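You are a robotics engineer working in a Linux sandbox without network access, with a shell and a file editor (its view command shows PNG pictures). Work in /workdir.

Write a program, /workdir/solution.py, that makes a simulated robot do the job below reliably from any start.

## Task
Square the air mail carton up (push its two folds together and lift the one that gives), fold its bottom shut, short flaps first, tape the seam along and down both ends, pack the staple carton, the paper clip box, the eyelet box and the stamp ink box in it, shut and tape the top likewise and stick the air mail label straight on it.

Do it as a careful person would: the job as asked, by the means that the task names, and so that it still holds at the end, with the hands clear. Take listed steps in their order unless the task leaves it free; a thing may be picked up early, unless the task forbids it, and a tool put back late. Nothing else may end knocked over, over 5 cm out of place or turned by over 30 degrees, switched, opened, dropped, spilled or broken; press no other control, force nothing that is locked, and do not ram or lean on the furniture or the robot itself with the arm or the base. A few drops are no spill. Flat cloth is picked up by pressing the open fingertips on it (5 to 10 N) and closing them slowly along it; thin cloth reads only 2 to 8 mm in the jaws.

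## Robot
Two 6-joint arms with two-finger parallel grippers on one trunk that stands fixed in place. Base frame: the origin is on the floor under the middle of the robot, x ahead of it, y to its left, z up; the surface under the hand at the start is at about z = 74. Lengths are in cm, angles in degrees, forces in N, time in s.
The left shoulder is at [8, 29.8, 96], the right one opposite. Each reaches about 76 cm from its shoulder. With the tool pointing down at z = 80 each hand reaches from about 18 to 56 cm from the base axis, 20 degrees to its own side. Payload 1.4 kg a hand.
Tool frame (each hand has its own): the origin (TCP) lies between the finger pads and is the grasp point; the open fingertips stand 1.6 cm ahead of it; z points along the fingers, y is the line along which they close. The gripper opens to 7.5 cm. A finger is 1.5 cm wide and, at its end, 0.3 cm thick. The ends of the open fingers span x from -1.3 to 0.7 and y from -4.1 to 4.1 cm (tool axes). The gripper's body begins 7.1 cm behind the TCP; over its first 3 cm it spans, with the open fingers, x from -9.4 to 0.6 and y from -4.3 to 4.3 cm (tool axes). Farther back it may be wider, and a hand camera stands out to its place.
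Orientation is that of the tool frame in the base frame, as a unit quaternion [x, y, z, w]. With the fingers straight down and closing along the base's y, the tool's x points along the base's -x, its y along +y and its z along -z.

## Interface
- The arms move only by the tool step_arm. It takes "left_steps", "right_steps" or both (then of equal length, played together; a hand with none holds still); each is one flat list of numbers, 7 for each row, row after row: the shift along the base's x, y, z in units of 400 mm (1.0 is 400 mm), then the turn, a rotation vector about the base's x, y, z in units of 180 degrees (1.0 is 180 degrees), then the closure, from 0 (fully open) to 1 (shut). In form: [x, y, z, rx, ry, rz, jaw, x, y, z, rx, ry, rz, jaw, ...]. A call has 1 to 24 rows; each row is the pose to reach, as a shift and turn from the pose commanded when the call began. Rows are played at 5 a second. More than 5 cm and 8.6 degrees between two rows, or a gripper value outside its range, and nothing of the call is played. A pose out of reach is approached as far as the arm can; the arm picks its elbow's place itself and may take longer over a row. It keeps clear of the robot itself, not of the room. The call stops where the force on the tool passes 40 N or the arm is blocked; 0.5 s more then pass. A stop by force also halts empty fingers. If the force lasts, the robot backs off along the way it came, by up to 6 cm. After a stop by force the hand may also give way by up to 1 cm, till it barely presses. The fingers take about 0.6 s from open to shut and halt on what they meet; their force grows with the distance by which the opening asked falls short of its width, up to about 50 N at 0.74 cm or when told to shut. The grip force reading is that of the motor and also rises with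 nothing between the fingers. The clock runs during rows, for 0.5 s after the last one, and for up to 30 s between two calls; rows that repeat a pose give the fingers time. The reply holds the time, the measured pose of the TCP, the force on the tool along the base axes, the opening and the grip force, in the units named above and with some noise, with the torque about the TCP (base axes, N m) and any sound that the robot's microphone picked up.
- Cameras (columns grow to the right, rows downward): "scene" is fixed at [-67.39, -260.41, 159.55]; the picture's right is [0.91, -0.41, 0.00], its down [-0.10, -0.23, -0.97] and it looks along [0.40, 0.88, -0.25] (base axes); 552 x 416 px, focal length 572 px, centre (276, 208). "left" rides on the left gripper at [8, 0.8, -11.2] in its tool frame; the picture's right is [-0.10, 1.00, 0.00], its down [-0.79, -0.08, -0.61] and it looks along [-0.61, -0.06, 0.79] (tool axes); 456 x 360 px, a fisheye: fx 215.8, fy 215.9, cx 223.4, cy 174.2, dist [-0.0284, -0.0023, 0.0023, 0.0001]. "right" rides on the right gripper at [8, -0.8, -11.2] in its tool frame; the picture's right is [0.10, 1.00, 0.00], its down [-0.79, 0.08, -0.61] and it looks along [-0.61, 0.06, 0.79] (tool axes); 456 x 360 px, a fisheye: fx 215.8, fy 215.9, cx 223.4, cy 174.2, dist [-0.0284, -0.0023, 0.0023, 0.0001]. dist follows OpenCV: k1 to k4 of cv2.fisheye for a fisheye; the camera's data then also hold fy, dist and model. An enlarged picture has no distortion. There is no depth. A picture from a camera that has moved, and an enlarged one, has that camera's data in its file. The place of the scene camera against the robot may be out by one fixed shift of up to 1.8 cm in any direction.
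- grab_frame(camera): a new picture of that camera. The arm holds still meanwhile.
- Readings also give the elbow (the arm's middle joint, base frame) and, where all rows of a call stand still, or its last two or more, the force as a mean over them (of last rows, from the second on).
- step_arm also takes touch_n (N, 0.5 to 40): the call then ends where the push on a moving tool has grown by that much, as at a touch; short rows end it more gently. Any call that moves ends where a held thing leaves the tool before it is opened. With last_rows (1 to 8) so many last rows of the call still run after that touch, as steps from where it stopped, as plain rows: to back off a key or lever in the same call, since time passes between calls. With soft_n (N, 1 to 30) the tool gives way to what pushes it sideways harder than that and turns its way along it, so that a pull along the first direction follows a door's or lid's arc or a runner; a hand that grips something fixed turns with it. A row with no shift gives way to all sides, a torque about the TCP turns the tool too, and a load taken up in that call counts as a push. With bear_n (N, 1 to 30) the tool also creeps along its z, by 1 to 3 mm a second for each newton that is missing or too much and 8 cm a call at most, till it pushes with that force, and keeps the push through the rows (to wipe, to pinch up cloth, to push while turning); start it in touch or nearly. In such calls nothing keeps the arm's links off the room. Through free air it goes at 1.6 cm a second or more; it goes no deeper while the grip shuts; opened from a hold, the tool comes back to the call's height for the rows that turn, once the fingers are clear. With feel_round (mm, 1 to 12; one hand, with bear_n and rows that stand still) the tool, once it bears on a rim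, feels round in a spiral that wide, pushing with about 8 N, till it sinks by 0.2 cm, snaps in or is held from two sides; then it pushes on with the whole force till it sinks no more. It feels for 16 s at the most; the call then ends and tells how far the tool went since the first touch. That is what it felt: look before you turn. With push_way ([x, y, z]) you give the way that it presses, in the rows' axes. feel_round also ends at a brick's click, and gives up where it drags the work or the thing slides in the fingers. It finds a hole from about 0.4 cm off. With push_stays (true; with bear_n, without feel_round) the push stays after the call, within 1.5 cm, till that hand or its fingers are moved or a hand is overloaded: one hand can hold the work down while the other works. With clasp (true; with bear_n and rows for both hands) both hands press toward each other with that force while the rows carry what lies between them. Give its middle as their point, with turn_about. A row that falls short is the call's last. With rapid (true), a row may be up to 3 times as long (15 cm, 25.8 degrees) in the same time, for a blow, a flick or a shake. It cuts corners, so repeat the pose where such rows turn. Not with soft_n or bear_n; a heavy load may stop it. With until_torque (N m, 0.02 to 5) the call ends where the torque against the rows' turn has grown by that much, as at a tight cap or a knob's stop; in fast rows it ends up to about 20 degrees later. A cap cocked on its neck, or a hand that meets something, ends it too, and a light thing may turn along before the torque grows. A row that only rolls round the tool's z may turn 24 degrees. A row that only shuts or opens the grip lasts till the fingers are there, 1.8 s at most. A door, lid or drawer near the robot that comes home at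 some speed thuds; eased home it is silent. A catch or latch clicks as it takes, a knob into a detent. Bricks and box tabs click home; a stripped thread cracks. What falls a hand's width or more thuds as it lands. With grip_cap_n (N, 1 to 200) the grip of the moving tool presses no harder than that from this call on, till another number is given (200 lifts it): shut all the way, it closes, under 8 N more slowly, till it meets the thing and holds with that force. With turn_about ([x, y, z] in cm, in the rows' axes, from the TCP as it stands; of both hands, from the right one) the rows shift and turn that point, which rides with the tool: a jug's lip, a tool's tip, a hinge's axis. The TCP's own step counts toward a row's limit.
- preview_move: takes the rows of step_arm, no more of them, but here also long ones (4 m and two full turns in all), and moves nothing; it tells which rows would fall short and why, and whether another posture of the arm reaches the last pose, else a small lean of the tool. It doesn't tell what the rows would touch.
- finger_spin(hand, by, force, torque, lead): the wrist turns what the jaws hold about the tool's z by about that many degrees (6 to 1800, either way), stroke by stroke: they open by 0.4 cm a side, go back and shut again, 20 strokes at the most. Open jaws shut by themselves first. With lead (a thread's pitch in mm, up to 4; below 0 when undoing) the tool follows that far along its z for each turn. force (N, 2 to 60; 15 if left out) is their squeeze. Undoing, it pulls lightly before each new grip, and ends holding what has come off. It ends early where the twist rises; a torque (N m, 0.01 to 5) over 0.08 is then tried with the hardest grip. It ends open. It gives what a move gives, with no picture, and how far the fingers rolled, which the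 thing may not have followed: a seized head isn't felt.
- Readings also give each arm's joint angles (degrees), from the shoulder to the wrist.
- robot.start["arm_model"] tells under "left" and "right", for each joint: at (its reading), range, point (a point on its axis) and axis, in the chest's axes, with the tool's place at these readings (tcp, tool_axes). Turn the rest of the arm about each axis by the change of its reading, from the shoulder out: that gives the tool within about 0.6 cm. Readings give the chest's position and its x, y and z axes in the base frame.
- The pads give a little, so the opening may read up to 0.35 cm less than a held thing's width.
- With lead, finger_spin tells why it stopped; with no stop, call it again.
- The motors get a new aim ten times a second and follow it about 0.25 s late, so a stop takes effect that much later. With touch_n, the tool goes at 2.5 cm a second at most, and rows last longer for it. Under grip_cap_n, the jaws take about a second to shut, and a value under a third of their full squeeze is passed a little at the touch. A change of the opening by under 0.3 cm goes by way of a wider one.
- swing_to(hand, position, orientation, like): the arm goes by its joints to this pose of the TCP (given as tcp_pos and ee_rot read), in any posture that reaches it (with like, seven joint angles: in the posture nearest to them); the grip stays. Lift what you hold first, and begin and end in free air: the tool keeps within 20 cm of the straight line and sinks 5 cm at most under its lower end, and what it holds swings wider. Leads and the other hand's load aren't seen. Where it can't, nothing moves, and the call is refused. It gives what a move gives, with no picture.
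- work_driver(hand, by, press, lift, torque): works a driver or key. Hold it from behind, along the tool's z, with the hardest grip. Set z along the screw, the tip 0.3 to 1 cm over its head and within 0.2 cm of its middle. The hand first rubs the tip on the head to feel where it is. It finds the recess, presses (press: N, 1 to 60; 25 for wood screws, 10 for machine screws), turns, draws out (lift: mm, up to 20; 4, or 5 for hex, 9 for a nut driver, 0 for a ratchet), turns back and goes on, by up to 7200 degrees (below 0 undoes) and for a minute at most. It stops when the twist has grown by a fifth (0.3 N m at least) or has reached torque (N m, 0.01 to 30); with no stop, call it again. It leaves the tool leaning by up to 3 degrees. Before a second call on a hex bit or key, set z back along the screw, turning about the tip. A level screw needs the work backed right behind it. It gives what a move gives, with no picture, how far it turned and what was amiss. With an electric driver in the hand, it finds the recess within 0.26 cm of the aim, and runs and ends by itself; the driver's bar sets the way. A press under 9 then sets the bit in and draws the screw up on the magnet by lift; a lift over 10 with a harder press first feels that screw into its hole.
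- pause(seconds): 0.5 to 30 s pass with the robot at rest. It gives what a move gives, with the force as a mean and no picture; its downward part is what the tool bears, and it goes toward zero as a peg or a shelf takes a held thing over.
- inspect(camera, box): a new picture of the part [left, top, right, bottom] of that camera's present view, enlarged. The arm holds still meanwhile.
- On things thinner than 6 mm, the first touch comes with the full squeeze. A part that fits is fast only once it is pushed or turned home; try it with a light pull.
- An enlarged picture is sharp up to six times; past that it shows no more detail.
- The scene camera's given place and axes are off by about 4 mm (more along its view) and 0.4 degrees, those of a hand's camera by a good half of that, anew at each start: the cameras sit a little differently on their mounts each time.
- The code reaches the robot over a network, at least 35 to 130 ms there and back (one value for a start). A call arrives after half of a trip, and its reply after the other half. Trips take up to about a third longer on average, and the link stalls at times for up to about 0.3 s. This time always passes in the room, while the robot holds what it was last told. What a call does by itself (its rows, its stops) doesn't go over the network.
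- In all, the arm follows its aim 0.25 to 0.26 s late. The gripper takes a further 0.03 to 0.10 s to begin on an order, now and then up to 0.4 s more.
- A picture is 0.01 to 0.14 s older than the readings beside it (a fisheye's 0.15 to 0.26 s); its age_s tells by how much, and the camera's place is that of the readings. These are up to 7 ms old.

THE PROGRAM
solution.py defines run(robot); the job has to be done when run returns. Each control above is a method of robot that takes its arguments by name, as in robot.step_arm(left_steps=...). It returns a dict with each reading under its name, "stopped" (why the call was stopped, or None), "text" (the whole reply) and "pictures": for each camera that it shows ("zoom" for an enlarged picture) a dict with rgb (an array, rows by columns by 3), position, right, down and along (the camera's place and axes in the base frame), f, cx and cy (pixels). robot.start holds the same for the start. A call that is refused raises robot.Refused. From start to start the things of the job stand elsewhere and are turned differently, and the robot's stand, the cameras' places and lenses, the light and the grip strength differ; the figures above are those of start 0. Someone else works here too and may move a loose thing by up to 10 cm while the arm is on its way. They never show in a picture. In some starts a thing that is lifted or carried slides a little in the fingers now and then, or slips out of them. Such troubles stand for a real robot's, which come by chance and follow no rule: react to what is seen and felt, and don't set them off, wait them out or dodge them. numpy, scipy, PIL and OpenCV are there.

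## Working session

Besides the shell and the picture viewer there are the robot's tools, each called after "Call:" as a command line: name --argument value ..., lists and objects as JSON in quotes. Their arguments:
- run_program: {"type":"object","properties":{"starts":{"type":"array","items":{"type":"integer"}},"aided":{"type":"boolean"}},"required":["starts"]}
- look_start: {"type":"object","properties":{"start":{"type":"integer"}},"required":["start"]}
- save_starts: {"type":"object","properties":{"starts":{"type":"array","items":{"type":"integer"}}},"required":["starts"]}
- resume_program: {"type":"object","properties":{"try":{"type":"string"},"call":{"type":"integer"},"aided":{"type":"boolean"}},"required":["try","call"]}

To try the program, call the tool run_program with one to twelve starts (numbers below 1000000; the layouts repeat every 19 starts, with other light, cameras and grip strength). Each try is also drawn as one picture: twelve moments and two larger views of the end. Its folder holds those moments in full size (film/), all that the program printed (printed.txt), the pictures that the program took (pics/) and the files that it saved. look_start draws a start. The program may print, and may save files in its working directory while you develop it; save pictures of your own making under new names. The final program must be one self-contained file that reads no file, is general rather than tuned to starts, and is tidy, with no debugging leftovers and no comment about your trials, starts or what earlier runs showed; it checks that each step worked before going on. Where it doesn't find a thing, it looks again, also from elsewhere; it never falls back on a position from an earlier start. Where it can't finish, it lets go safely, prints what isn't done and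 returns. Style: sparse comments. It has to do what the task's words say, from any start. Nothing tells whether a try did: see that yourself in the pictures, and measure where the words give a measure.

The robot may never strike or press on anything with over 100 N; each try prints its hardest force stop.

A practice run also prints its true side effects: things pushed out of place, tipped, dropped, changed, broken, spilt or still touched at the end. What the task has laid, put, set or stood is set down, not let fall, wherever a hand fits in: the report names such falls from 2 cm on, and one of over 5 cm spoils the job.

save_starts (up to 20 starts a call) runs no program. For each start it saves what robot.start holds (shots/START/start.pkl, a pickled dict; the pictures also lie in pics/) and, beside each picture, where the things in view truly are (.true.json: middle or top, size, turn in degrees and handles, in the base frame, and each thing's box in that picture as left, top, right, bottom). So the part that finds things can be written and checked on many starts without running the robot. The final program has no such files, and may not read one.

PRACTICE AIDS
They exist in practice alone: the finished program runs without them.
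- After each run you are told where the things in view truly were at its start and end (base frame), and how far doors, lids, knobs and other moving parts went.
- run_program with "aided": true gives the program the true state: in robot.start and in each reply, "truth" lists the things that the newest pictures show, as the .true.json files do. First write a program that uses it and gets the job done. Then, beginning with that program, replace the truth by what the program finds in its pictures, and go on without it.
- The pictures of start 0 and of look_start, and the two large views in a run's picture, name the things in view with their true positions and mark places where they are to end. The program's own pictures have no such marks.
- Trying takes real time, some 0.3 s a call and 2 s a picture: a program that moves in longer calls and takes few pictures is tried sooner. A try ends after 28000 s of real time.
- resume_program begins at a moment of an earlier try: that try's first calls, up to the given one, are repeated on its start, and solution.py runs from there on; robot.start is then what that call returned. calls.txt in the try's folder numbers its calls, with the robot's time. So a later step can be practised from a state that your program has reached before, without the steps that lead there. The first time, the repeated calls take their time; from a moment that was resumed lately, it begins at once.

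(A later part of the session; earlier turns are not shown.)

```bash
cd /workdir; cat src/c_room.py src/d_eyes.py src/z_dev.py
```

```text
# ---------------------------------------------------------------- keeping clear of things

def beads(a, b, radius, count):
    return np.column_stack([np.linspace(a, b, count), np.full(count, radius)])


def placed(pose, balls):
    return np.column_stack([pose @ balls[:, :3], balls[:, 3]])


@functools.cache
def hand_balls(hand, opening):
    """The gripper as balls (x, y, z, radius) in the tool frame; the first five are its camera."""
    balls = [[(8.5, 0.8 * SIDE[hand], -11.9, 1.9)], beads((0, 0, -11.9), (6, 0.8 * SIDE[hand], -11.9), 0.8, 4),
             beads((-4.4, 0, -10), (-4.4, 0, -17), 3.1, 3)]
    for side in (-1, 0, 1):
        balls.append(beads((-7.8, 2.7 * side, -8.3), (-0.9, 2.7 * side, -8.3), 2.0, 3))
    for side in (-1, 1):
        for z, flare, thick, count in ((1.3, -0.9, 0.3, 2), (0, -1.9, 0.5, 2), (-1.5, -3.1, 0.7, 3), (-3, -4.9, 1.4, 4),
                                       (-4.4, -7.5, 2.1, 4), (-6, -9.3, 3.2, 4)):
            y, r = side * (opening + thick) / 2, max(thick / 2, 0.3)
            balls.append(beads((0.65 - r, y, z), (flare + r, y, z), r, count))
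    return np.vstack(balls)


def arm_balls(hand, pose, opening=0.0):
    """The upper arm (six balls), forearm, wrist and gripper as balls in the base frame."""
    _, (_, shoulder, elbow, knuckle, wrist, _), axes = chain(hand, joints(hand, pose)[0])
    bend = knuckle - rot(axes[2], FORE_BEND) @ unit(knuckle - elbow) * 24.5
    return np.vstack([beads(shoulder, elbow, 4.2, 6), beads(bend, knuckle, 3.8, 8),
                      beads(wrist, wrist + 5 * axes[4], 3.5, 3), placed(pose, hand_balls(hand, round(opening, 1)))])


def apart(a, b):
    return (cdist(a[:, :3], b[:, :3]) - a[:, None, 3] - b[:, 3]).min()


def clear_of(balls, boxes):
    half = np.linalg.norm(boxes[:, :, :3], axis=1)
    out = np.abs((balls[:, :3] - boxes[:, None, :, 3]) @ (boxes[:, :, :3] / half[:, None])) - half[:, None]
    return (np.linalg.norm(np.maximum(out, 0), axis=2) + np.minimum(out.max(axis=2), 0) - balls[:, 3]).min()


def by_joints(hand, poses, count):
    """So many poses, evenly spread along the joints' straight way through the given ones."""
    q = np.array([joints(hand, pose)[0] for pose in poses])
    along = np.cumsum([0, *np.abs(np.diff(q, axis=0) * (1, 1, 1, 0.7, 0.6, 0.4)).max(axis=1) + 1e-6])
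    marks = np.linspace(0, along[-1], count + 1)[1:]
    return [chain(hand, row)[0] for row in np.column_stack([np.interp(marks, along, column) for column in q.T])]


def facing(hand, yaw, pitch, swing=0.0, roll=0.0):
    """Tool axes: pitched down from the yaw, swung toward the other hand, and rolled."""
    return rot(Z, yaw) @ rot(Y, pitch) @ rot(Z, -SIDE[hand] * swing) @ frame(X, -Z) @ rot(Z, SIDE[hand] * roll)


def stance(hand, x, y, z, yaw, pitch, swing=0.0, roll=0.0):
    """A pose given for the left hand, mirrored for the right."""
    return Pose((x, SIDE[hand] * y, z), facing(hand, SIDE[hand] * yaw, pitch, swing, roll))


HOME = {h: stance(h, 30, 36, 101, 0, 78) for h in HANDS}
FIXTURES = np.array([box((2, 0, 81.5), (28, 90, 7)), box((-4, 0, 110), (14, 14, 50))])
NOTHING = np.zeros((0, 4))


class Room:
    """What stands about, and how the hands get past it."""

    def __init__(self, arms):
        self.arms, self.things = arms, {}
        self.held = {h: NOTHING for h in HANDS}
        self.fixed = [box((56, 0, 95), (2, 200, 60), rot(Y, 28)), box((50, 0, 78), (64, 200, 8))]

    def obstacles(self, but=()):
        boxes = [thing.boxes() for name, thing in self.things.items() if name not in but]
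        return np.concatenate([FIXTURES, self.fixed] + boxes)

    def balls(self, hand, pose, opening=None):
        opening = self.arms.opening[hand] if opening is None else opening
        return np.vstack([arm_balls(hand, pose, opening), placed(pose, self.held[hand])])

    def gap(self, hand, pose, obstacles, opening=None):
        return clear_of(self.balls(hand, pose, opening)[6:], obstacles)

    def ways(self, hand, goal, opening):
        """Ways to the goal that keep clear of the room, the simplest first."""
        start, obstacles = self.arms.want[hand], self.obstacles()
        ends = [(pose, self.gap(hand, pose, obstacles, opening) - 0.3, margin(hand, pose)) for pose in (start, goal)]
        least = min(8, ends[0][2] - 1, ends[1][2] - 1)

        def free(pose):
            wanted = min(3.0, *(gap + 0.25 * pose.gap(end)[0] for end, gap, _ in ends))
            return margin(hand, pose) > least and self.gap(hand, pose, obstacles, opening) > wanted

        def offs(pose):
            near = [pose.shifted(by) for by in (7 * Z, 13 * Z, -7 * pose.R[:, 2], 8 * SIDE[hand] * Y + 5 * Z)]
            return [[]] + [[off] for off in near if all(free(p) for p in by_joints(hand, [pose, off], 3))]

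        pairs = [(a, b) for a in offs(start) for b in offs(goal)]
        vias = sorted((a + middle + b for a, b in pairs for middle in ([], [HOME[hand]])), key=len)
        dice = np.random.default_rng(0)
        between = (joints(hand, start)[0] + joints(hand, goal)[0]) / 2
        for k in range(len(vias) + 150):
            if k >= len(vias):
                a, b = pairs[dice.integers(len(pairs))]
                q = np.clip(between + dice.normal((0, -15, 0, -10, 0, 0), (25, 15, 20, 25, 25, 30)), *LIMITS.T)
                vias.append(a + [chain(hand, q)[0]] + b)
            if all(free(pose) for pose in vias[k]):
                way = by_joints(hand, [start] + vias[k] + [goal], 20)
                if all(free(way[i]) for i in np.argsort(np.arange(20) * 7 % 20)):
                    yield way

    def travel(self, left=None, right=None, opening=None, **options):
        """Takes the hands to these poses through free air."""
        arms = self.arms
        goals = {h: goal for h, goal in zip(HANDS, (left, right)) if goal is not None}
        asked = opening if isinstance(opening, dict) else {h: opening for h in goals}
        wide = {h: max(arms.opening[h], asked.get(h) or 0) for h in HANDS}
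        finders = {h: self.ways(h, goals[h], wide[h]) if h in goals else iter([[arms.want[h]]]) for h in HANDS}
        first = {h: self.balls(h, arms.want[h], wide[h]) for h in HANDS}
        last = {h: self.balls(h, goals.get(h, arms.want[h]), wide[h]) for h in HANDS}
        wanted = min(2.5, apart(*first.values()) - 0.3, apart(*last.values()) - 0.3)
        found = {h: [] for h in HANDS}
        for _ in range(12):
            for h in HANDS:
                found[h] += [(way, [self.balls(h, p, wide[h]) for p in way]) for way in itertools.islice(finders[h], 1)]
            for (way_l, balls_l), (way_r, balls_r) in itertools.product(found["left"], found["right"]):
                ways = {"left": way_l, "right": way_r}
                for order, pairs in (([HANDS], zip(balls_l, balls_r) if len(goals) > 1 else None),
                                     ([["left"], ["right"]], [(b, first["right"]) for b in balls_l] + [(last["left"], b) for b in balls_r]),
                                     ([["right"], ["left"]], [(first["left"], b) for b in balls_r] + [(b, last["right"]) for b in balls_l])):
                    if pairs is not None and all(apart(a, b) > wanted for a, b in pairs):
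                        for hands in order:
                            paths = {h: ways[h] for h in hands if h in goals}
                            why = paths and arms.move(**paths, opening=asked, **options)
                            if why:
                                return why
                        return None
        raise Failed("no free way for the hands")


# ---------------------------------------------------------------- fitting things to pictures

EDGES = np.array([np.roll((0, a, b), k) for k in range(3) for a in (-1, 1) for b in (-1, 1)], float)
EDGE_WAYS = np.repeat(np.eye(3), 4, axis=0)
VIEW_DOUBT = vec(0.15, 0.15, 0.15, 0.25, 0.25, 0.25)


def shades(rgb):
    """Warmth, greenness and lightness of each pixel, as logarithms."""
    r, g, b = np.moveaxis(np.log(cv2.GaussianBlur(rgb.astype(np.float32), (0, 0), 0.8) + 6), 2, 0)
    return r - b, g - (r + b) / 2, (r + g + b) / 3


def colour_cast(rgb):
    warm, green, light = shades(rgb)
    cast = (-0.06, 0.02)
    for _ in range(3):
        grey = (np.abs(warm - cast[0]) < 0.17) & (np.abs(green - cast[1]) < 0.08) & (light > 3.3)
        weight = np.exp(light[grey]) ** 2
        cast = [np.average(shade[grey], weights=weight) for shade in (warm, green)]
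    return cast


def entry(boxes, eye, rays):
    """How far along each ray each box begins; infinite where it is missed."""
    inverse = np.linalg.inv(boxes[:, :, :3])
    start = np.einsum("bij,bj->bi", inverse, eye - boxes[:, :, 3])
    way = np.einsum("bij,nj->nbi", inverse, rays) + 1e-12
    near, far = (-np.sign(way) - start) / way, (np.sign(way) - start) / way
    near, far = near.max(axis=2), far.min(axis=2)
    return np.where((near < far) & (far > 0), near, np.inf)


class View:
    """A picture, its colour classes, its camera, and the balls that may hide things from it."""

    def __init__(self, picture, cast, balls=NOTHING):
        self.lens, self.balls = picture, balls
        self.pose = Pose(picture["position"], np.column_stack([picture[k] for k in ("right", "down", "along")]))
        self.rgb = picture["rgb"]
        warm, green, light = shades(picture["rgb"])
        warm, green = warm - cast[0], green - cast[1]
        table = (warm < -0.18) & (warm > -0.6) & (np.abs(green) < 0.1) & (light > 3.3)
        level = np.median(light[table]) if table.sum() > 300 else 4.4
        lit, plain = light > 2.9, np.abs(green) < 0.12
        self.masks = {"table": table & (light > level - 0.6),
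                      "card": lit & (warm > 0.2) & (green < 0.06 + 0.2 * warm),
                      "orange": lit & (warm > 0.8) & (green > -0.08) & (green < 0.22 * warm),
                      "yellow": (warm > 0.55) & (green > 0.25 * warm) & (light > level - 0.7),
                      "green": lit & (green > 0.16) & (warm < 0.15), "purple": lit & (green < -0.16) & (warm < 0.05),
                      "red": lit & (green < -0.16) & (warm > 0.35), "blue": lit & (warm < -0.62),
                      "white": (light > level + 0.2) & (np.abs(warm) < 0.35),
                      "black": plain & (light < level - 0.45) & (np.abs(warm) < 0.16) | ~lit}
        self.masks = {name: mask * np.uint8(255) for name, mask in self.masks.items()}

    def pixels(self, points):
        x, y, z = np.moveaxis((points - self.pose.p) @ self.pose.R, -1, 0)
        lens = self.lens
        if lens.get("model") == "fisheye":
            r = np.hypot(x, y) + 1e-9
            angle = np.minimum(np.arctan2(r, z), 1.5)
            scale = angle * np.polyval([*lens["dist"][::-1], 1], angle ** 2) / r
        else:
            scale = 1 / np.maximum(z, 1e-3)
        return np.stack([lens["cx"] + lens["f"] * x * scale, lens["cy"] + lens["f"] * y * scale], -1)

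    def rays(self, pixels):
        lens = self.lens
        xy = (np.array(pixels, float) - (lens["cx"], lens["cy"])) / lens["f"]
        r = np.linalg.norm(xy, axis=-1, keepdims=True) + 1e-9
        angle = np.arctan(r)
        if lens.get("model") == "fisheye":
            for _ in range(4):
                angle = r / np.polyval([*lens["dist"][::-1], 1], angle ** 2)
        return np.concatenate([xy / r * np.sin(angle), np.cos(angle)], -1) @ self.pose.R.T

    def read(self, image, pixels):
        pixels = pixels.astype(np.float32)
        values = cv2.remap(image, pixels[..., 0], pixels[..., 1], cv2.INTER_LINEAR, borderMode=cv2.BORDER_REPLICATE)
        return values / 255

    def shows(self, points):
        """Which points lie in the picture with no part of the robot before them."""
        pixels, rays = self.pixels(points), points - self.pose.p
        depth = np.linalg.norm(rays, axis=1)
        inside = np.all((pixels > 2) & (pixels < np.array(self.rgb.shape[1::-1]) - 3), axis=1)
        if self.lens.get("model") == "fisheye":
            inside &= np.linalg.norm(pixels - (self.lens["cx"], self.lens["cy"]), axis=1) < 218
        offsets = self.balls[:, :3] - self.pose.p
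        along = (rays / depth[:, None]) @ offsets.T
        hit = ((offsets ** 2).sum(axis=1) - along ** 2 < self.balls[:, 3] ** 2) & (along > 0) & (along < depth[:, None] + 1)
        return inside & ~hit.any(axis=1)

    def outline(self, colours, boxes, spacing=5):
        """Points on the thing's visible outline: box number, place in that box, point, and one pixel outward."""
        eye = self.pose.p
        seen_from = np.einsum("bij,bj->bi", np.linalg.inv(boxes[:, :, :3]), eye - boxes[:, :, 3])
        which, edge = np.nonzero((seen_from[:, None] * EDGES > 1).sum(axis=2) == 1)
        ways = np.einsum("nij,nj->ni", boxes[which, :, :3], EDGE_WAYS[edge])
        rays = np.einsum("nij,nj->ni", boxes[which, :, :3], EDGES[edge]) + boxes[which, :, 3] - eye
        span = 2 * self.lens["f"] * np.linalg.norm(np.cross(ways, rays), axis=1) / (rays ** 2).sum(axis=1)
        count = np.minimum(np.round(span / spacing + 0.1), 40).astype(int)
        t = np.concatenate([(2 * np.arange(n) + 1) / max(n, 1) - 1 for n in count] + [[]])
        which, edge, ways = (np.repeat(a, count, axis=0) for a in (which, edge, ways))
        local = EDGES[edge] + t[:, None] * EDGE_WAYS[edge]
        arms = np.einsum("nij,nj->ni", boxes[which, :, :3], local)
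        points = arms + boxes[which, :, 3]
        out = np.cross(ways, points - eye)
        out *= (np.sign((out * arms).sum(axis=1)) * np.linalg.norm(points - eye, axis=1)
                / self.lens["f"] / np.linalg.norm(out, axis=1))[:, None]
        hits = entry(boxes, eye, points + 0.7 * out - eye)
        alike = colours[which][:, None] == colours
        keep = ~(np.isfinite(hits) & (alike | (hits < 0.985))).any(axis=1) & self.shows(points)
        return which[keep], local[keep], points[keep], out[keep]

    def edges(self, colours, points, out, reach):
        """How many pixels outward each point's colour ends: very many if nowhere, not a number if it is hidden."""
        steps = np.arange(-reach - 4, reach + 5)
        pixels = self.pixels(points[:, None] + steps[:, None] * out[:, None])
        inside = np.zeros(pixels.shape[:2])
        for colour in set(colours):
            inside[colours == colour] = self.read(self.masks[colour], pixels[colours == colour])
        sums = np.cumsum(inside, axis=1)
        drop = (2 * sums[:, 3:-5] - sums[:, :-8] - sums[:, 6:-2]) / 3
        best = np.argmax(drop * (1 - 0.35 * np.abs(steps[4:-4]) / reach), axis=1)
        rows = np.arange(len(points))
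        rgb = self.read(self.rgb, pixels)[rows[:, None], best[:, None] + np.arange(8)]
        near, far = rgb[:, :2].mean(axis=1), rgb[:, 6:].mean(axis=1)
        share = np.einsum("nki,ni->nk", rgb[:, 1:7] - far[:, None], near - far) / (((near - far) ** 2).sum(axis=1)[:, None] + 1e-5)
        found = steps[4:-4][best] - 3.5 + np.clip(share, -0.2, 1.2).sum(axis=1)
        dark = self.read(self.masks["black"], pixels)[rows[:, None], best[:, None] + np.arange(5, 8)].mean(axis=1)
        hidden = (dark > 0.5) & (colours != "white") | ~self.shows(points + (found + 2)[:, None] * out)
        return np.where(drop[rows, best] < 0.55, 1e3, np.where(hidden, np.nan, found))

    def moved(self, by):
        view = copy.copy(self)
        view.pose = Pose(self.pose.p + by[:3], turn(by[3:]) @ self.pose.R)
        return view


class Fit:
    """Moves things, each within its spreads, and cameras, within their doubt, till outlines and pictures agree."""

    def __init__(self, things, spreads, views, reaches=(20, 14, 9, 6, 4, 3), doubt=None, twists=0):
        doubt = np.diag(np.tile(VIEW_DOUBT, len(views)) ** 2) if doubt is None else doubt
        spreads = [np.pad(np.array(s, float), (0, 6 + len(t.shape) - len(s))) for s, t in zip(spreads, things)]
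        starts = np.cumsum([0] + [len(s) for s in spreads] + [6] * len(views))
        parts = [slice(a, b) for a, b in zip(starts, starts[1:])]
        prior = block_diag(np.diag(np.maximum(np.concatenate(spreads), 1e-4) ** -2), np.linalg.inv(doubt))
        x = np.zeros(starts[-1])
        x[starts[len(things)]:] = twists
        for reach in reaches:
            rows, misses, owners = [np.zeros((0, len(x)))], [[]], [[]]
            for i, first in enumerate(things):
                thing = first.stepped(x[parts[i]])
                boxes = thing.boxes()
                bends = {k: thing.stepped(np.eye(len(spreads[i]))[k]).boxes() - boxes
                         for k in np.flatnonzero(spreads[i]) if k > 5}
                for part, view in zip(parts[len(things):], views):
                    view = view.moved(x[part])
                    which, local, points, out = view.outline(thing.colours, boxes)
                    if len(which) < 4:
                        continue
                    miss = view.edges(thing.colours[which], points, out, reach)
                    normal, row = out / (out ** 2).sum(axis=1)[:, None], np.zeros((len(which), len(x)))
                    row[:, part] = -np.hstack([normal, np.radians(np.cross(points - view.pose.p, normal))])
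                    row[:, starts[i]:starts[i] + 6] = np.hstack([normal, np.radians(np.cross(points - thing.pose.p, normal))])
                    for k, bend in bends.items():
                        row[:, starts[i] + k] = np.einsum("ni,nij,nj->n", normal, bend[which], np.c_[local, np.ones(len(local))])
                    seen = np.isfinite(miss)
                    rows.append(row[seen])
                    misses.append(miss[seen])
                    owners.append(np.full(seen.sum(), i))
            rows, misses, owners = np.vstack(rows), np.concatenate(misses), np.concatenate(owners)
            step = np.zeros(len(x))
            for slack in (1.2, 0.6, 0.35, 0.25):
                weights = 0.5 / (1 + ((misses - rows @ step) / max(slack * reach, 1.0)) ** 2) ** 2
                information = rows.T @ (rows * weights[:, None]) + prior
                step = np.linalg.solve(information, rows.T @ (weights * misses) - prior @ x)
            x = x + step
        close = np.abs(misses - rows @ step) < 1.5
        self.things = [thing.stepped(x[part]) for thing, part in zip(things, parts)]
        self.twists = x[starts[len(things)]:]
        self.errors = [np.sqrt(np.diag(np.linalg.inv(information)))[part] for part in parts[:len(things)]]
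        self.counts = [close[owners == i].sum() for i in range(len(things))]
        self.shares = [count / ((owners == i).sum() + 2) for i, count in enumerate(self.counts)]
        self.thing, self.error, self.count, self.share = self.things[0], self.errors[0], self.counts[0], self.shares[0]


def probed(views, spots, R, probes):
    """For each spot, how well the probes (points, colours) of a thing that stands there meet their colours."""
    score = np.zeros(len(spots))
    for view in views:
        rows, columns = view.rgb.shape[:2]
        for points, colours in probes:
            pixels = view.pixels(spots[:, None] + np.array(points, float) @ R.T)
            inside = np.all((pixels > 0) & (pixels < (columns - 1, rows - 1)), axis=2)
            met = np.max([view.read(view.masks[colour], pixels) for colour in colours], axis=0)
            score += (inside * (met - 0.6 * (1 - met) * (1 - view.read(view.masks["black"], pixels)))).sum(axis=1)
    return score


def find(thing, spread, views, radius, yaws, step=1.5, tries=3, doubt=None):
    """The best fit of the thing within the radius of its pose, turned by one of the yaws."""
    marks = np.arange(-(radius // step), radius // step + 1) * step
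    spots = thing.pose.p + [(x, y, 0) for x in marks for y in marks if np.hypot(x, y) <= radius]
    spots = spots[(spots[:, 0] > 10) & (spots[:, 0] < 95)]
    turns = [rot(Z, yaw) @ thing.pose.R for yaw in yaws]
    probes = thing.probes or [(np.concatenate([b[:, 3] + 0.7 * EDGES[::3] @ b[:, :3].T for b in thing.build(thing.shape)]),
                               thing.colours[:1])]
    if len(spots) > 400:
        rough = [(points[::3], colours) for points, colours in probes]
        spots = spots[np.argsort(-np.max([probed(views[:4], spots, R, rough) for R in turns[::2]], axis=0))[:300]]
    scores = np.array([probed(views, spots, R, probes) for R in turns])
    fits = []
    for _ in range(tries):
        k, i = np.unravel_index(np.argmax(scores), scores.shape)
        fits.append(Fit([thing.at(Pose(spots[i], turns[k]))], [spread], views, doubt=doubt))
        scores[np.ix_(np.abs(wrap(np.array(yaws) - yaws[k])) < 25, np.linalg.norm(spots - spots[i], axis=1) < 4)] = -1e9
        if fits[-1].share > 0.85:
            break
    return max(fits, key=lambda fit: fit.count * fit.share)


class Eyes:
    """Takes pictures and sets their cameras where they truly are."""

    def __init__(self, arms):
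        self.arms, pictures = arms, arms.robot.start["pictures"]
        self.casts = {camera: colour_cast(picture["rgb"]) for camera, picture in pictures.items()}
        self.mounts = {h: arms.read(h).inv() @ View(pictures[h], self.casts[h]).pose for h in HANDS}

    def view(self, hand):
        picture = self.arms.robot.grab_frame(camera=hand)["pictures"][hand]
        view = View(picture, self.casts[hand])
        view.hand, view.tool = hand, view.pose @ self.mounts[hand].inv()
        view.others = arm_balls(OTHER[hand], self.arms.pose(OTHER[hand]), self.arms.width(OTHER[hand])) + (0, 0, 0, 1)
        view.fingers = hand_balls(hand, round(self.arms.width(hand), 1))[5:] + (0, 0, 0, 0.6)
        return self.righted(view)

    def righted(self, view):
        flaws, view = self.arms.flaws[view.hand], copy.copy(view)
        tool = flaws.true(view.tool)
        view.pose = tool @ self.mounts[view.hand] @ flaws.seat
        view.balls = np.vstack([placed(tool, view.fingers), view.others])
        return view

    def calibrate(self, things, spreads, views, reaches):
        """Fits the things together with both arms' flaws."""
        arms = self.arms
        known = np.concatenate([arms.flaws[h].values for h in HANDS])
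        arms.flaws = {h: Flaws(h) for h in HANDS}
        views = [self.righted(view) for view in views]
        levers = np.vstack([np.kron([view.hand == h for h in HANDS], arms.flaws[view.hand].levers(view.tool, view.pose))
                            for view in views])
        variances = np.tile(Flaws.SPREAD, 2) ** 2
        doubt = levers * variances @ levers.T + 0.4 * np.diag(np.tile(VIEW_DOUBT, len(views)) ** 2)
        fit = Fit(things, spreads, views, reaches, doubt, levers @ known)
        values = variances * (levers.T @ np.linalg.solve(doubt, fit.twists))
        arms.flaws = {h: Flaws(h, part) for h, part in zip(HANDS, np.split(values, 2))}
        arms.want = {h: arms.pose(h) for h in HANDS}
        return fit


# ---------------------------------------------------------------- development aids
import os, pickle, time, json
np.set_printoptions(precision=2, suppress=True, linewidth=200)
LOG = open("log.txt", "a", buffering=1)
T0 = time.time()
START = int(os.getcwd().split("start")[-1].split("_")[0]) if "start" in os.getcwd() else -1


def log(*a):
    print(*[round(float(x), 2) if isinstance(x, (float, np.floating)) else x for x in a], file=LOG)


def fmt(v, n=1):
    return "(" + " ".join("%.*f" % (n, x) for x in np.ravel(v)) + ")"


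class Spy:
    def __init__(self, robot):
        self.r, self.start, self.Refused, self.n, self.truth, self.t = robot, robot.start, robot.Refused, 0, {}, 0
        self.note(robot.start)

    def note(self, r):
        if r.get("truth"):
            self.fresh = {t["name"].replace("air mail carton ", ""): t for t in r["truth"]}
            self.truth.update(self.fresh)
        self.t = r.get("time_s", self.t)

    def __getattr__(self, name):
        f = getattr(self.r, name)

        def call(**k):
            self.n += 1
            r = f(**k)
            self.note(r)
            if r.get("stopped") and "as much as was asked" not in r["stopped"]:
                log("   [%d %s] STOP %s" % (self.n, name, str(r["stopped"])[:150]))
            for line in r["text"].split("\n"):
                if line and not line.startswith(("left_", "right_", "time_s", "chest", "left joints", "right joints", "taken", "stopped", "stops so far")) and "times; it has" not in line:
                    log("   [%d %s] %s" % (self.n, name, line[:250]))
            if STRICT[0] and (r.get("stopped") and "as much as was asked" not in r["stopped"] or "out of reach" in r["text"]):
                raise Failed("stop")
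            return r
        return call


def state(A, tag="", hands=HANDS):
    s = "[%d] %s" % (A.robot.n, tag)
    for h in hands:
        p = A.pose(h)
        e, r = p.p - A.want[h].p, rotvec(p.R @ A.want[h].R.T)
        s += " | %s %s e%s%s F%s w%.1f" % (h[0], fmt(A.tip(h)), fmt(e), " r" + fmt(r, 0) if np.abs(r).max() > 2.5 else "", fmt(A.force(h), 0), A.width(h))
    log(s + "  " + angles(A))


def angles(A):
    T = A.robot.truth
    skip = ("back wall", "right wall")
    return " ".join("%s=%.0f" % ("".join(w[0] for w in n.split()[:2]), t["now"]) for n, t in sorted(T.items()) if abs(t.get("now", 0)) > 2.5 and abs(t.get("now", 0) - 90) > 1.5 and n not in skip)


def snap(A, camera="scene", at=None, size=40, name=None):
    if at is None:
        r = A.robot.grab_frame(camera=camera)
        pic = r["pictures"][camera]
    else:
        c = SCENE[0]
        d = np.array(at) - c["position"]
        z = d @ c["along"]
        u, v, s = c["cx"] + c["f"] * (d @ c["right"]) / z, c["cy"] + c["f"] * (d @ c["down"]) / z, c["f"] * size / z / 2
        box = [int(max(u - s, 0)), int(max(v - .75 * s, 0)), int(min(u + s, 552)), int(min(v + .75 * s, 416))]
        pic = A.robot.inspect(camera="scene", box=box)["pictures"]["zoom"]
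    if name:
        cv2.imwrite("s_%03d_%s.png" % (A.robot.n, name), pic["rgb"][:, :, ::-1])
    return pic


SCENE = [None]
STRICT = [True]


def begin(robot):
    spy = Spy(robot)
    A = Arms(spy)
    SCENE[0] = (robot.start.get("pictures") or {}).get("scene") or pickle.load(open("/workdir/shots/%d/start.pkl" % (START % 19), "rb"))["pictures"]["scene"]
    return A


def true_carton(A):
    """Frame: x from the right wall to the left one, y toward the back wall, z from the bottom to the top."""
    mine, seen = [], []
    for n, t in A.robot.fresh.items():
        w = n.split()
        if w[-1] not in ("wall", "flap") or "centre" not in t: continue
        out = {"left": X, "right": -X, "back": Y, "front": -Y}[w[0]]
        p = out * (10.7 if out[0] else 7.2)
        if w[-1] == "flap":
            up, a = (Z if w[1] == "top" else -Z), np.radians(t["now"])
            p = p + up * (4.65 if out[0] else 5.05) + 3.55 * (np.cos(a) * up - np.sin(a) * out)
        mine.append(p); seen.append(t["centre"])
    mine, seen = np.array(mine), np.array(seen, float)
    if len(mine) < 3: raise Failed("truth has only %d parts" % len(mine))
    R = Rotation.align_vectors(seen - seen.mean(0), mine - mine.mean(0))[0].as_matrix()
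    return Pose(seen.mean(0) - R @ mine.mean(0), R)


def true_gun(A):
    t = A.robot.truth["blue tape gun"]
    R = rot(Z, t["yaw"])
    return Pose(vec(*t["centre"]) + R @ vec(14.1, -5.0, 0), R)


def checkpoint(A, name, **extra):
    d = {k: getattr(A, k) for k in ("want", "told", "push", "point", "load", "opening", "trim")}
    pickle.dump(pack((d, A.robot.n, A.robot.truth, SCENE[0], extra)), open("cp_%s.pkl" % name, "wb"))
    log("CHECKPOINT", name, "call", A.robot.n, "t=%.0f" % A.robot.t)


def pack(o):
    if isinstance(o, Pose): return ("__pose__", o.p, o.R)
    if isinstance(o, dict): return {k: pack(v) for k, v in o.items()}
    if isinstance(o, (list, tuple)): return type(o)(pack(v) for v in o)
    return o


def unpack(o):
    if isinstance(o, tuple) and len(o) == 3 and isinstance(o[0], str) and o[0] == "__pose__": return Pose(o[1], o[2])
    if isinstance(o, dict): return {k: unpack(v) for k, v in o.items()}
    if isinstance(o, (list, tuple)): return type(o)(unpack(v) for v in o)
    return o


def restore(A, path):
    d, n, truth, SCENE[0], extra = unpack(pickle.load(open(path, "rb")))
    for k, v in d.items(): setattr(A, k, v)
    A.robot.n, A.robot.truth = n, {**truth, **A.robot.truth}
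    return extra
```

```bash
cd /workdir; cat dev/lib1.py dev/lib2.py
```

```text
LENGTH, WIDTH, CARD, FLAP = 21.0, 14.0, 0.38, 7.0
FWD, REV, COM = Pose((-23, 3.3, -.7), down(0)), Pose((-19.3, 3.3, -.7), down(180)), vec(-12, 4.5, 0)

def square(A, mid, g=.5, rest=4):
    R = {"left": rot(X, -40) @ down(), "right": rot(X, 40) @ down()}
    def at(h, y, z): return tip(vec(mid[0], mid[1] + SIDE[h] * y, z), R[h])
    def both(f, **o): return A.move(**{h: f(h) for h in HANDS}, **o)
    def here(h): return Pose(A.pose(h).p * vec(0, 1, 1) + A.want[h].p * X, R[h])
    both(lambda h: at(h, 20.5, 82), opening={"left": 0, "right": g})
    both(lambda h: (at(h, 20.5, 74.3), -4 * Z), speed=7, hold=1); state(A, "table")
    z = {h: A.tip(h)[2] for h in HANDS}
    both(lambda h: (at(h, 16.0, z[h]), vec(0, -SIDE[h] * 1.5, -3.5)), speed=4, hold=1); state(A, "slid")
    both(lambda h: (here(h), vec(0, -SIDE[h] * 7, -4)), speed=4, hold=1); state(A, "held")
    left, right = here("left"), here("right")
    A.move(left=(left, vec(0, -9, -7)), right=(right, vec(0, 10, -1)), speed=4, hold=1); state(A, "pre")
    left, right = here("left"), here("right")
    fold = left @ TIP * vec(1, 1, 0) + 74.4 * Z
    span = np.linalg.norm(A.tip("left") - A.tip("right"))
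    def corner(a): return fold - LENGTH * Y + 14.2 * vec(0, -np.cos(np.radians(a)), np.sin(np.radians(a)))
    def push(a, force, off, way=None):
        return Pose(corner(a) + off, R["right"]), force * unit(fold - corner(a) if way is None else way)
    off = right.p - corner(2)
    A.move(left=[(left, vec(0, -10, -7))], right=[push(a, f, off) for a, f in ((8, 13), (16, 15), (26, 15), (36, 14))], speed=4, hold=1)
    for force in (19, 23, 27, 0):
        shrunk = span - np.linalg.norm(A.tip("left") - A.tip("right")); state(A, "shrunk %.1f" % shrunk)
        if shrunk > 1.3 or not force: break
        A.move(left=(left, vec(0, -.7 * force, -9)), right=push(36, force, off), speed=4, hold=2)
    if A.robot.truth["left wall"]["now"] < 12: return False
    off = -R["right"][:, 2] * 1.2
    A.move(left=(left, vec(0, -6, -6)), right=push(45, 10, off), speed=4, opening={"right": 2.0}, hold=1); state(A, "fork")
    A.move(left=[(left, vec(0, -5, -5))], right=[push(a, 7, off) for a in (55, 65, 75, 85)] + [push(90, 11, off, vec(0, .45, -1))], speed=7); state(A, "90")
    A.go("left", [left.shifted(vec(0, 4, 1.5)), tip(fold + vec(0, 13, 10), rot(X, -25) @ down(0, 15))]); state(A, "left off")
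    A.go("right", [push(a, 10, off, vec(0, .35, -1)) for a in np.linspace(95, 135, 6)], speed=6, hold=1); state(A, "135", ["right"])
    A.wait(rest)
    A.go("right", [push(a, 0, off) for a in np.linspace(130, 75, 6)], speed=8)
    A.shift("right", -R["right"][:, 2] * 3); state(A, "free", ["right"])
    return True

def facing(h, hd, pitch, swing, roll):
    return rot(Z, hd) @ rot(Y, pitch) @ rot(Z, -SIDE[h] * swing) @ frame(X, -Z) @ rot(Z, SIDE[h] * roll)

def clasp_poses(mid, hd, pitch, swing=52, out=0):
    return {h: Pose(mid + SIDE[h] * (10.9 + out) * flat(hd + 90), facing(h, hd, pitch, swing, -90)) @ Pose((-.7, 0, -1.6)) for h in HANDS}

def clasp_way(A, keys, force, **o):
    return A.move(**{h: [(clasp_poses(*k)[h], -SIDE[h] * force * flat(k[1] + 90)) for k in keys] for h in HANDS}, **o)

def quarter(A, mid, hd, goal, tag, force=6, p0=30, span=90, top=89.8):
    P = clasp_poses(mid, hd, p0, out=3)
    log(tag, [round(margin(h, P[h])) for h in HANDS], [round(clearance(h, P[h]), 1) for h in HANDS])
    Q = clasp_poses(mid + 8 * Z, hd, p0 + 25, out=6)
    A.move(**{h: [Q[h], P[h]] for h in HANDS}, opening=7.5)
    clasp_way(A, [(mid, hd, p0)], force, speed=4, hold=1); state(A, "clasped"); snap(A, at=mid, size=60, name=tag + "clasped")
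    keys = [(mid + (goal - mid) * vec(1, 1, 0) * t + (top - mid[2]) * min(2.2 * t + .15, 1) * Z, hd * (1 - t), p0 + span * t) for t in np.linspace(0, 1, 9)]
    log([round(min(margin(h, clasp_poses(*k)[h]) for h in HANDS)) for k in keys])
    clasp_way(A, keys, force, speed=8, spin=25, hold=1); state(A, "turned"); snap(A, at=goal, size=60, name=tag + "turned")
    C = true_carton(A); log(C.p, C.R[:, 2], C.R[:, 0])
    clasp_way(A, [(goal - .5 * Z, 0, p0 + span)], force, speed=4, hold=1); state(A, "set")
    P, Q = clasp_poses(goal, 0, p0 + span), clasp_poses(goal, 0, p0 + span, out=4)
    A.move(**{h: [P[h], Q[h]] for h in HANDS}, speed=5); snap(A, at=goal, size=60, name=tag + "set")
    C = true_carton(A); log(C.p, C.R[:, 2], C.R[:, 0], angles(A))
    return C

def gun_at(p, hd, th):
    t = flat(hd)
    u = -(np.cos(np.radians(th)) * Z + np.sin(np.radians(th)) * t)
    v = -(np.cos(np.radians(th)) * t - np.sin(np.radians(th)) * Z)
    return Pose(p, np.column_stack([u, v, np.cross(u, v)]))

def by_joints(h, a, b, n=6):
    qa, qb = joints(h, a)[0], joints(h, b)[0]
    return [chain(h, qa + t * (qb - qa))[0] for t in np.linspace(0, 1, n + 1)[1:]]

def take_gun(A, G, grip):
    A.go("right", by_joints("right", A.want["right"], (G @ grip).shifted(12 * Z)), opening=5.5)
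    A.go("right", G @ grip, speed=10, hold=1)
    A.grip("right", 0); state(A, "gripped", ["right"]); A.wait(1); state(A, "gripped", ["right"])
    A.load["right"] = (4.5 * Z, grip.inv() @ COM); A.point["right"] = grip.inv().p
    A.shift("right", 13 * Z, speed=8)

def put_gun(A, G, grip):
    H = G @ grip
    A.go("right", by_joints("right", A.want["right"], H.shifted(13 * Z)), spin=30, speed=14); A.go("right", H, speed=8, hold=1)
    A.load["right"] = (0 * Z, TIP); A.point["right"] = TIP
    A.go("right", H); A.grip("right", 5.5); A.shift("right", 12 * Z)

def lid(A):
    t = A.robot.truth["inside"]
    return Pose(vec(*t["top"]) + .6 * Z, rot(Z, wrap(t["yaw"] - 90, 180) + 90))

def on_flap(L, hinge, inward, a, r, R, force=0, bias=0):
    c, s = np.cos(np.radians(a)), np.sin(np.radians(a))
    normal = c * (L.R @ inward) - s * Z
    return tip(L @ (hinge + r * (c * Z + s * inward)) - .5 * normal, R), force * normal - bias * Z

def fold_short(A, L):
    """L: middle of the rim, x along the seam to the left"""
    def short(h, a, force=0, swing=24):
        return on_flap(L, vec(SIDE[h] * 10.7, 0, -.4), -SIDE[h] * X, a, 5.3, facing(h, heading(L.R[:, 0]) - 90, 78 if swing > 30 else 88, swing, 90), force)
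    A.move(**{h: by_joints(h, A.want[h], short(h, -25, 0, 42)[0].shifted(SIDE[h] * 4 * L.R[:, 0])) + [short(h, -25, 0, 42)] for h in HANDS}, opening=0)
    A.move(**{h: [short(h, a, 3, 42) for a in (0, 20, 45, 65, 90)] + [short(h, a, 3) for a in (105, 125, 146)] for h in HANDS}, speed=7); state(A, "short")
    A.wait(12)
    A.move(**{h: [short(h, 120), short(h, 90), short(h, 55), short(h, 60, 0, 50)[0].shifted(9.5 * Z)] for h in HANDS}, speed=10)
    snap(A, at=L.p, size=50); state(A, "free")

def fold_long(A, L, T=50, off=2.5):
    hd = heading(L.R[:, 0]) - 90
    touch = {"left": vec(-5.2, 1.9, -2.5), "right": vec(.65, -2.3, -3.5)}
    def long(h, a, share=1.0):
        slope = np.interp(a, (0, 30, 50, 70, 85), (45, 50, 62, 78, 86))
        R = facing(h, hd, slope + 14, 55, 0) if h == "left" else facing(h, hd, 110 - slope, 55, 45)
        inward = -SIDE[h] * L.R[:, 1]
        edge = L @ (SIDE[h] * off, SIDE[h] * 7.2, .2) + 7.1 * (np.cos(np.radians(a)) * Z + np.sin(np.radians(a)) * inward)
        way = min(max(a + 8, 35), 90)
        force = share * T / 7.1 / np.cos(np.radians(way - max(a, 0))) * (np.cos(np.radians(way)) * inward - np.sin(np.radians(way)) * Z)
        return Pose(edge - R @ touch[h], R), force
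    log([[round(margin(h, long(h, a)[0])) for h in HANDS] for a in (-15, 0, 45, 85)])
    A.move(**{h: [long(h, -10)[0].shifted(6.5 * Z), long(h, -10, 0)] for h in HANDS}, speed=12)
    A.point.update(touch)
    for arc in (((0, .3), (8, .8), (20, 1)), ((35, 1),), ((50, 1),), ((70, 1),), ((88, 1),)):
        A.move(**{h: [long(h, *k) for k in arc] for h in HANDS}, speed=5, hold=1); state(A, "long %d" % arc[-1][0])
        if arc[-1][0] in (20, 50): snap(A, at=L.p, size=50, name="long")
    snap(A, at=L.p, size=50, name="long")
    
    A.wait(8)
    A.move(**{h: [long(h, 70, .4), long(h, 50, 0), long(h, 30, 0), long(h, 30)[0].shifted(5 * Z)] for h in HANDS}, speed=8)
    A.point.update({h: TIP for h in HANDS})
    snap(A, at=L.p, size=50, name="long_free"); state(A, "free")

ROOT = np.array([[x, y, -7] for x in (-9.4, .6) for y in (-3.7, 3.7)])
END = np.array([[x, y, 1.6] for x in (-1.3, .7) for y in (-.3, .3)])

def against(edge, inward, R, depth):
    """The pose in which the shut fingers, reaching so far below a level edge, just touch it or the wall under it."""
    lowest = END[np.argmin((END @ R.T)[:, 2])]
    share = np.clip((depth - ((END - lowest) @ R.T)[:, 2]) / np.maximum(((ROOT - END) @ R.T)[:, 2], .1), 0, 1)
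    points = np.vstack([END, END + share[:, None] * (ROOT - END)]) @ R.T
    best = points[np.argmax(points @ inward)]
    return Pose(edge - vec(best[0], best[1], (R @ lowest)[2] + depth), R)

def spin(A, L, goal):
    ccw = wrap(heading(goal.R[:, 0]) - heading(L.R[:, 0])) > 0
    def at(h, L, out=0):
        place, inward = (vec(7.5, -7.4 - out, 0), Y) if ccw else (vec(10.9 + out, -4.5, 0), -X)
        return against(L @ (SIDE[h] * place), SIDE[h] * L.R @ inward, facing(h, 0, 62, 25, 0), 3)
    way = [L.toward(goal, k) for k in np.linspace(0, 1, 7)]
    log([[round(margin(h, at(h, K))) for h in HANDS] for K in way], [round(margin(h, at(h, L, 2.5).shifted(10 * Z))) for h in HANDS])
    A.move(**{h: by_joints(h, A.want[h], at(h, L, 2.5).shifted(10 * Z)) + [at(h, L, 2.5)] for h in HANDS}, opening=0)
    A.move(**{h: [at(h, K) for K in way] for h in HANDS}, speed=7, hold=1); state(A, "spun")
    A.move(**{h: [at(h, goal, 2.5), at(h, goal, 2.5).shifted(10 * Z)] for h in HANDS}, speed=12)
    snap(A, at=L.p, size=50, name="spun")

def lean_to(yaw, lean, roll):
    return down(yaw + 180, lean) @ rot(Z, roll)

def hold_down(A, L, a=6.5):
    R = lean_to(heading(L.R[:, 0]), 42, 0)
    def at(z, f=0): return tip(L @ (a, 0, z), R), -f * Z
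    A.go("left", by_joints("left", A.want["left"], at(9)[0]) + [at(4)], opening=7.5)
    A.go("left", at(2.6, 10), speed=4, hold=1); state(A, "touch", ["left"])
    A.go("left", at(1.6, 11), speed=4, hold=1, opening=5); state(A, "half", ["left"])
    A.go("left", at(.8, 11), speed=4, hold=1, opening=3.2); state(A, "shut", ["left"])
    snap(A, at=L.p, size=50, name="held")

def held_gun(A, grip):
    """True hand-in-gun pose from the truth's centre, handle point and tilt."""
    t = A.robot.truth["blue tape gun"]
    G0 = A.pose("right") @ grip.inv()
    def G(x): return Pose(G0.p + x[:3], Rotation.from_rotvec(x[3:], degrees=True).as_matrix() @ G0.R)
    def res(x):
        g = G(x)
        return np.r_[g @ (-14.1, 5, 0) - t["centre"], g @ (-23.5, 3.3, 0) - t["handles"][0], .17 * (np.degrees(np.arccos(g.R[2, 2])) - t["tilt"]), .01 * x[3:]]
    x = least_squares(res, np.zeros(6)).x
    log("gun off", x[:3], x[3:])
    return G(x).inv() @ A.pose("right")
def herd(A, C, goal, force=3):
    """C: point on the carton's upright axis at the contact height, x along the seam."""
    def at(h, K, out=0, f=0):
        hd = heading(K.R[:, 0]); n = SIDE[h] * K.R[:, 0]
        if h == "left": pose = Pose(K.p + (np.interp(hd, (105, 143), (10.9, 11.7)) + out) * n, down(hd + 180, np.interp(hd, (105, 143), (42, 30)))) @ Pose((.5, 0, -1.6))
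        else: pose = tip(K.p + (11.1 + out) * n, facing(h, hd - 90, 62, 14, 0))
        return pose, -f * n
    way = [C.toward(goal, k) for k in np.linspace(0, 1, 7)]
    log([[round(margin(h, at(h, K)[0])) for h in HANDS] for K in way])
    A.move(**{h: by_joints(h, A.want[h], at(h, C, 3)[0].shifted(9 * Z)) + [at(h, C, 2.5)] for h in HANDS}, opening={"left": 7.5, "right": 0})
    A.move(**{h: [at(h, C), at(h, C, 0, force)] for h in HANDS}, speed=5, hold=1); state(A, "herd")
    A.move(**{h: [at(h, K, 0, force) for K in way] for h in HANDS}, speed=7, spin=25, hold=1); state(A, "herded")
    A.move(**{h: [at(h, goal), at(h, goal, 3), at(h, goal, 4)[0].shifted(9 * Z)] for h in HANDS}, speed=10)
    snap(A, at=goal.p, size=50, name="herded"); M = true_carton(A); log(M.p, heading(M.R[:, 0]), "goal", goal.p, heading(goal.R[:, 0]))

def turn_over(A, centre, hd, off, goal, tag, force=6, lift=89.5):
    def keys(t, dz=0):
        c = centre + (goal - centre) * t
        c[2] = np.interp(t, (0, .12, .35, .7, .9, 1), (centre[2], centre[2] + 2.5, lift, lift, max(goal[2] + 3, min(lift, goal[2] + 5)), goal[2] + .6)) + dz
        return c + rot(Z, hd * (1 - t)) @ rot(Y, 90 * t) @ off, hd * (1 - t), 30 + 90 * t
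    P, Q = clasp_poses(*keys(0), out=3), clasp_poses(keys(0)[0] + 9 * Z, hd, 55, out=6)
    way = [keys(t) for t in np.linspace(0, 1, 11)]
    log(tag, [round(margin(h, P[h])) for h in HANDS], [round(min(margin(h, clasp_poses(*k)[h]) for h in HANDS)) for k in way])
    if min(margin(h, P[h]) for h in HANDS) < 0: raise Failed
    A.move(**{h: by_joints(h, A.want[h], Q[h]) + [P[h]] for h in HANDS}, opening=7.5)
    clasp_way(A, way[:1], force, speed=4, hold=1); state(A, "clasped"); snap(A, at=centre, size=60, name=tag + "clasped")
    clasp_way(A, way, force, speed=8, spin=25, hold=1); state(A, "turned"); snap(A, at=goal, size=60, name=tag + "turned")
    C = true_carton(A); log(C.p, C.R[:, 2], C.R[:, 0])
    end = keys(1, -1.2)
    clasp_way(A, [end], force, speed=3, hold=1); state(A, "set")
    P, Q, U = clasp_poses(*keys(1, -.6)), clasp_poses(*keys(1), out=4), clasp_poses(end[0] + 12 * Z, 0, 80, out=6)
    A.move(**{h: [P[h], Q[h]] for h in HANDS}, speed=5)
    A.move(**U); snap(A, at=goal, size=60, name=tag + "set")
    C = true_carton(A); log(C.p, C.R[:, 2], C.R[:, 0], angles(A))
    return C

def seam(C): return wrap(heading(C.R[:, 0]) - 110, 180) + 110

SLOTS = {"staple carton": (1.6, 0, 0, 1.3), "stamp ink box": (-3.9, 0, -16, 1.0), "paper clip box": (1.6, 3.0, 3, .5), "eyelet box": (-3.9, 3.4, -16, .6)}

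def shift_box(A, name, spot):
    t = A.robot.truth[name]; l, w, hgt = t["size"]
    c = vec(*t["centre"][:2], 74)
    def grip(k, lean): return tip(vec(0, 0, .6), down(k, lean))
    k, lean = max(((k, lean) for k in (0, 180) for lean in (0, 15, 30)), key=lambda o: min(30 - .1 * o[1], *[margin("left", Pose(c + z * Z, rot(Z, t["yaw"])) @ grip(*o)) for z in (0, 7)]))
    H = Pose(c, rot(Z, t["yaw"])) @ grip(k, lean); G = Pose(spot, np.eye(3)) @ grip(0, lean)
    log(name, k, lean, margin("left", H), margin("left", G))
    A.go("left", by_joints("left", A.want["left"], H.shifted(7 * Z)), opening=7.5)
    A.go("left", H, speed=10, hold=1); A.grip("left", 0, grip_cap_n=20); state(A, "gripped", ["left"])
    A.go("left", [H.shifted(7 * Z), G.shifted(7 * Z)]); A.go("left", G, speed=8, hold=1); A.grip("left", 7.5, grip_cap_n=200); A.shift("left", 8 * Z); snap(A, "left")

def pack_box(A, name):
    y, z0, tilt, up = SLOTS[name]
    t = A.robot.truth[name]; l, w, hgt = t["size"]
    grip = tip(vec(0, 0, up), down(0, 0))
    B = max((Pose((*t["centre"][:2], 74), rot(Z, t["yaw"] + k)) for k in (0, 180)), key=lambda B: min(margin("left", B @ grip), margin("left", (B @ grip).shifted(10 * Z))))
    H = B @ grip; log(name, t["size"], round(margin("left", H)))
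    A.go("left", by_joints("left", A.want["left"], H.shifted(7 * Z)), opening=7.5)
    A.go("left", H, speed=10, hold=1); A.grip("left", 0, grip_cap_n=20); state(A, "gripped", ["left"])
    A.load["left"] = (1 * Z, TIP)
    C = true_carton(A); L = Pose((*C.p[:2], 74.8), rot(Z, seam(C)))
    def at(y, z, tilt): return Pose(L @ (0, y, z), L.R @ rot(X, tilt) @ rot(Z, 180)) @ grip
    high = at(0, 20, 0).turned(Y, -18); mid = at(0, 13, 0)
    log([round(margin("left", P)) for P in (high, mid, at(0, 6, 0), at(y, .5, tilt))])
    A.go("left", [H.shifted(4 * Z)] + by_joints("left", H.shifted(4 * Z), high.shifted(20 * Y - 3 * X)) + [high], hold=1); snap(A, "left", name="above")
    A.go("left", [mid, at(0, z0 + 6, 0), at(y, z0 + 4, tilt), at(y, z0 + .4, tilt)], speed=8, hold=1); state(A, "down", ["left"]); snap(A, "left", name="in")
    log(A.robot.truth[name]["centre"], L @ (-.3, y, z0 + hgt / 2))
    A.load["left"] = (0 * Z, TIP)
    A.grip("left", w + .7, grip_cap_n=200)
    A.go("left", [at(y * .9, z0 + 3.5, tilt), at(0, z0 + 7, 0), mid, high], speed=10); snap(A, "left", name="after")
    C2 = true_carton(A); t = A.robot.truth[name]; log("box", L.inv() @ t["centre"], t["yaw"], t.get("tilt"), "carton", C2.p - C.p, seam(C2) - seam(C))
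    A.go("left", high.shifted(20 * Y - 3 * X))

def rim(A):
    snap(A); C = true_carton(A)
    return Pose(C.p + 5.1 * Z, rot(Z, seam(C)))
```

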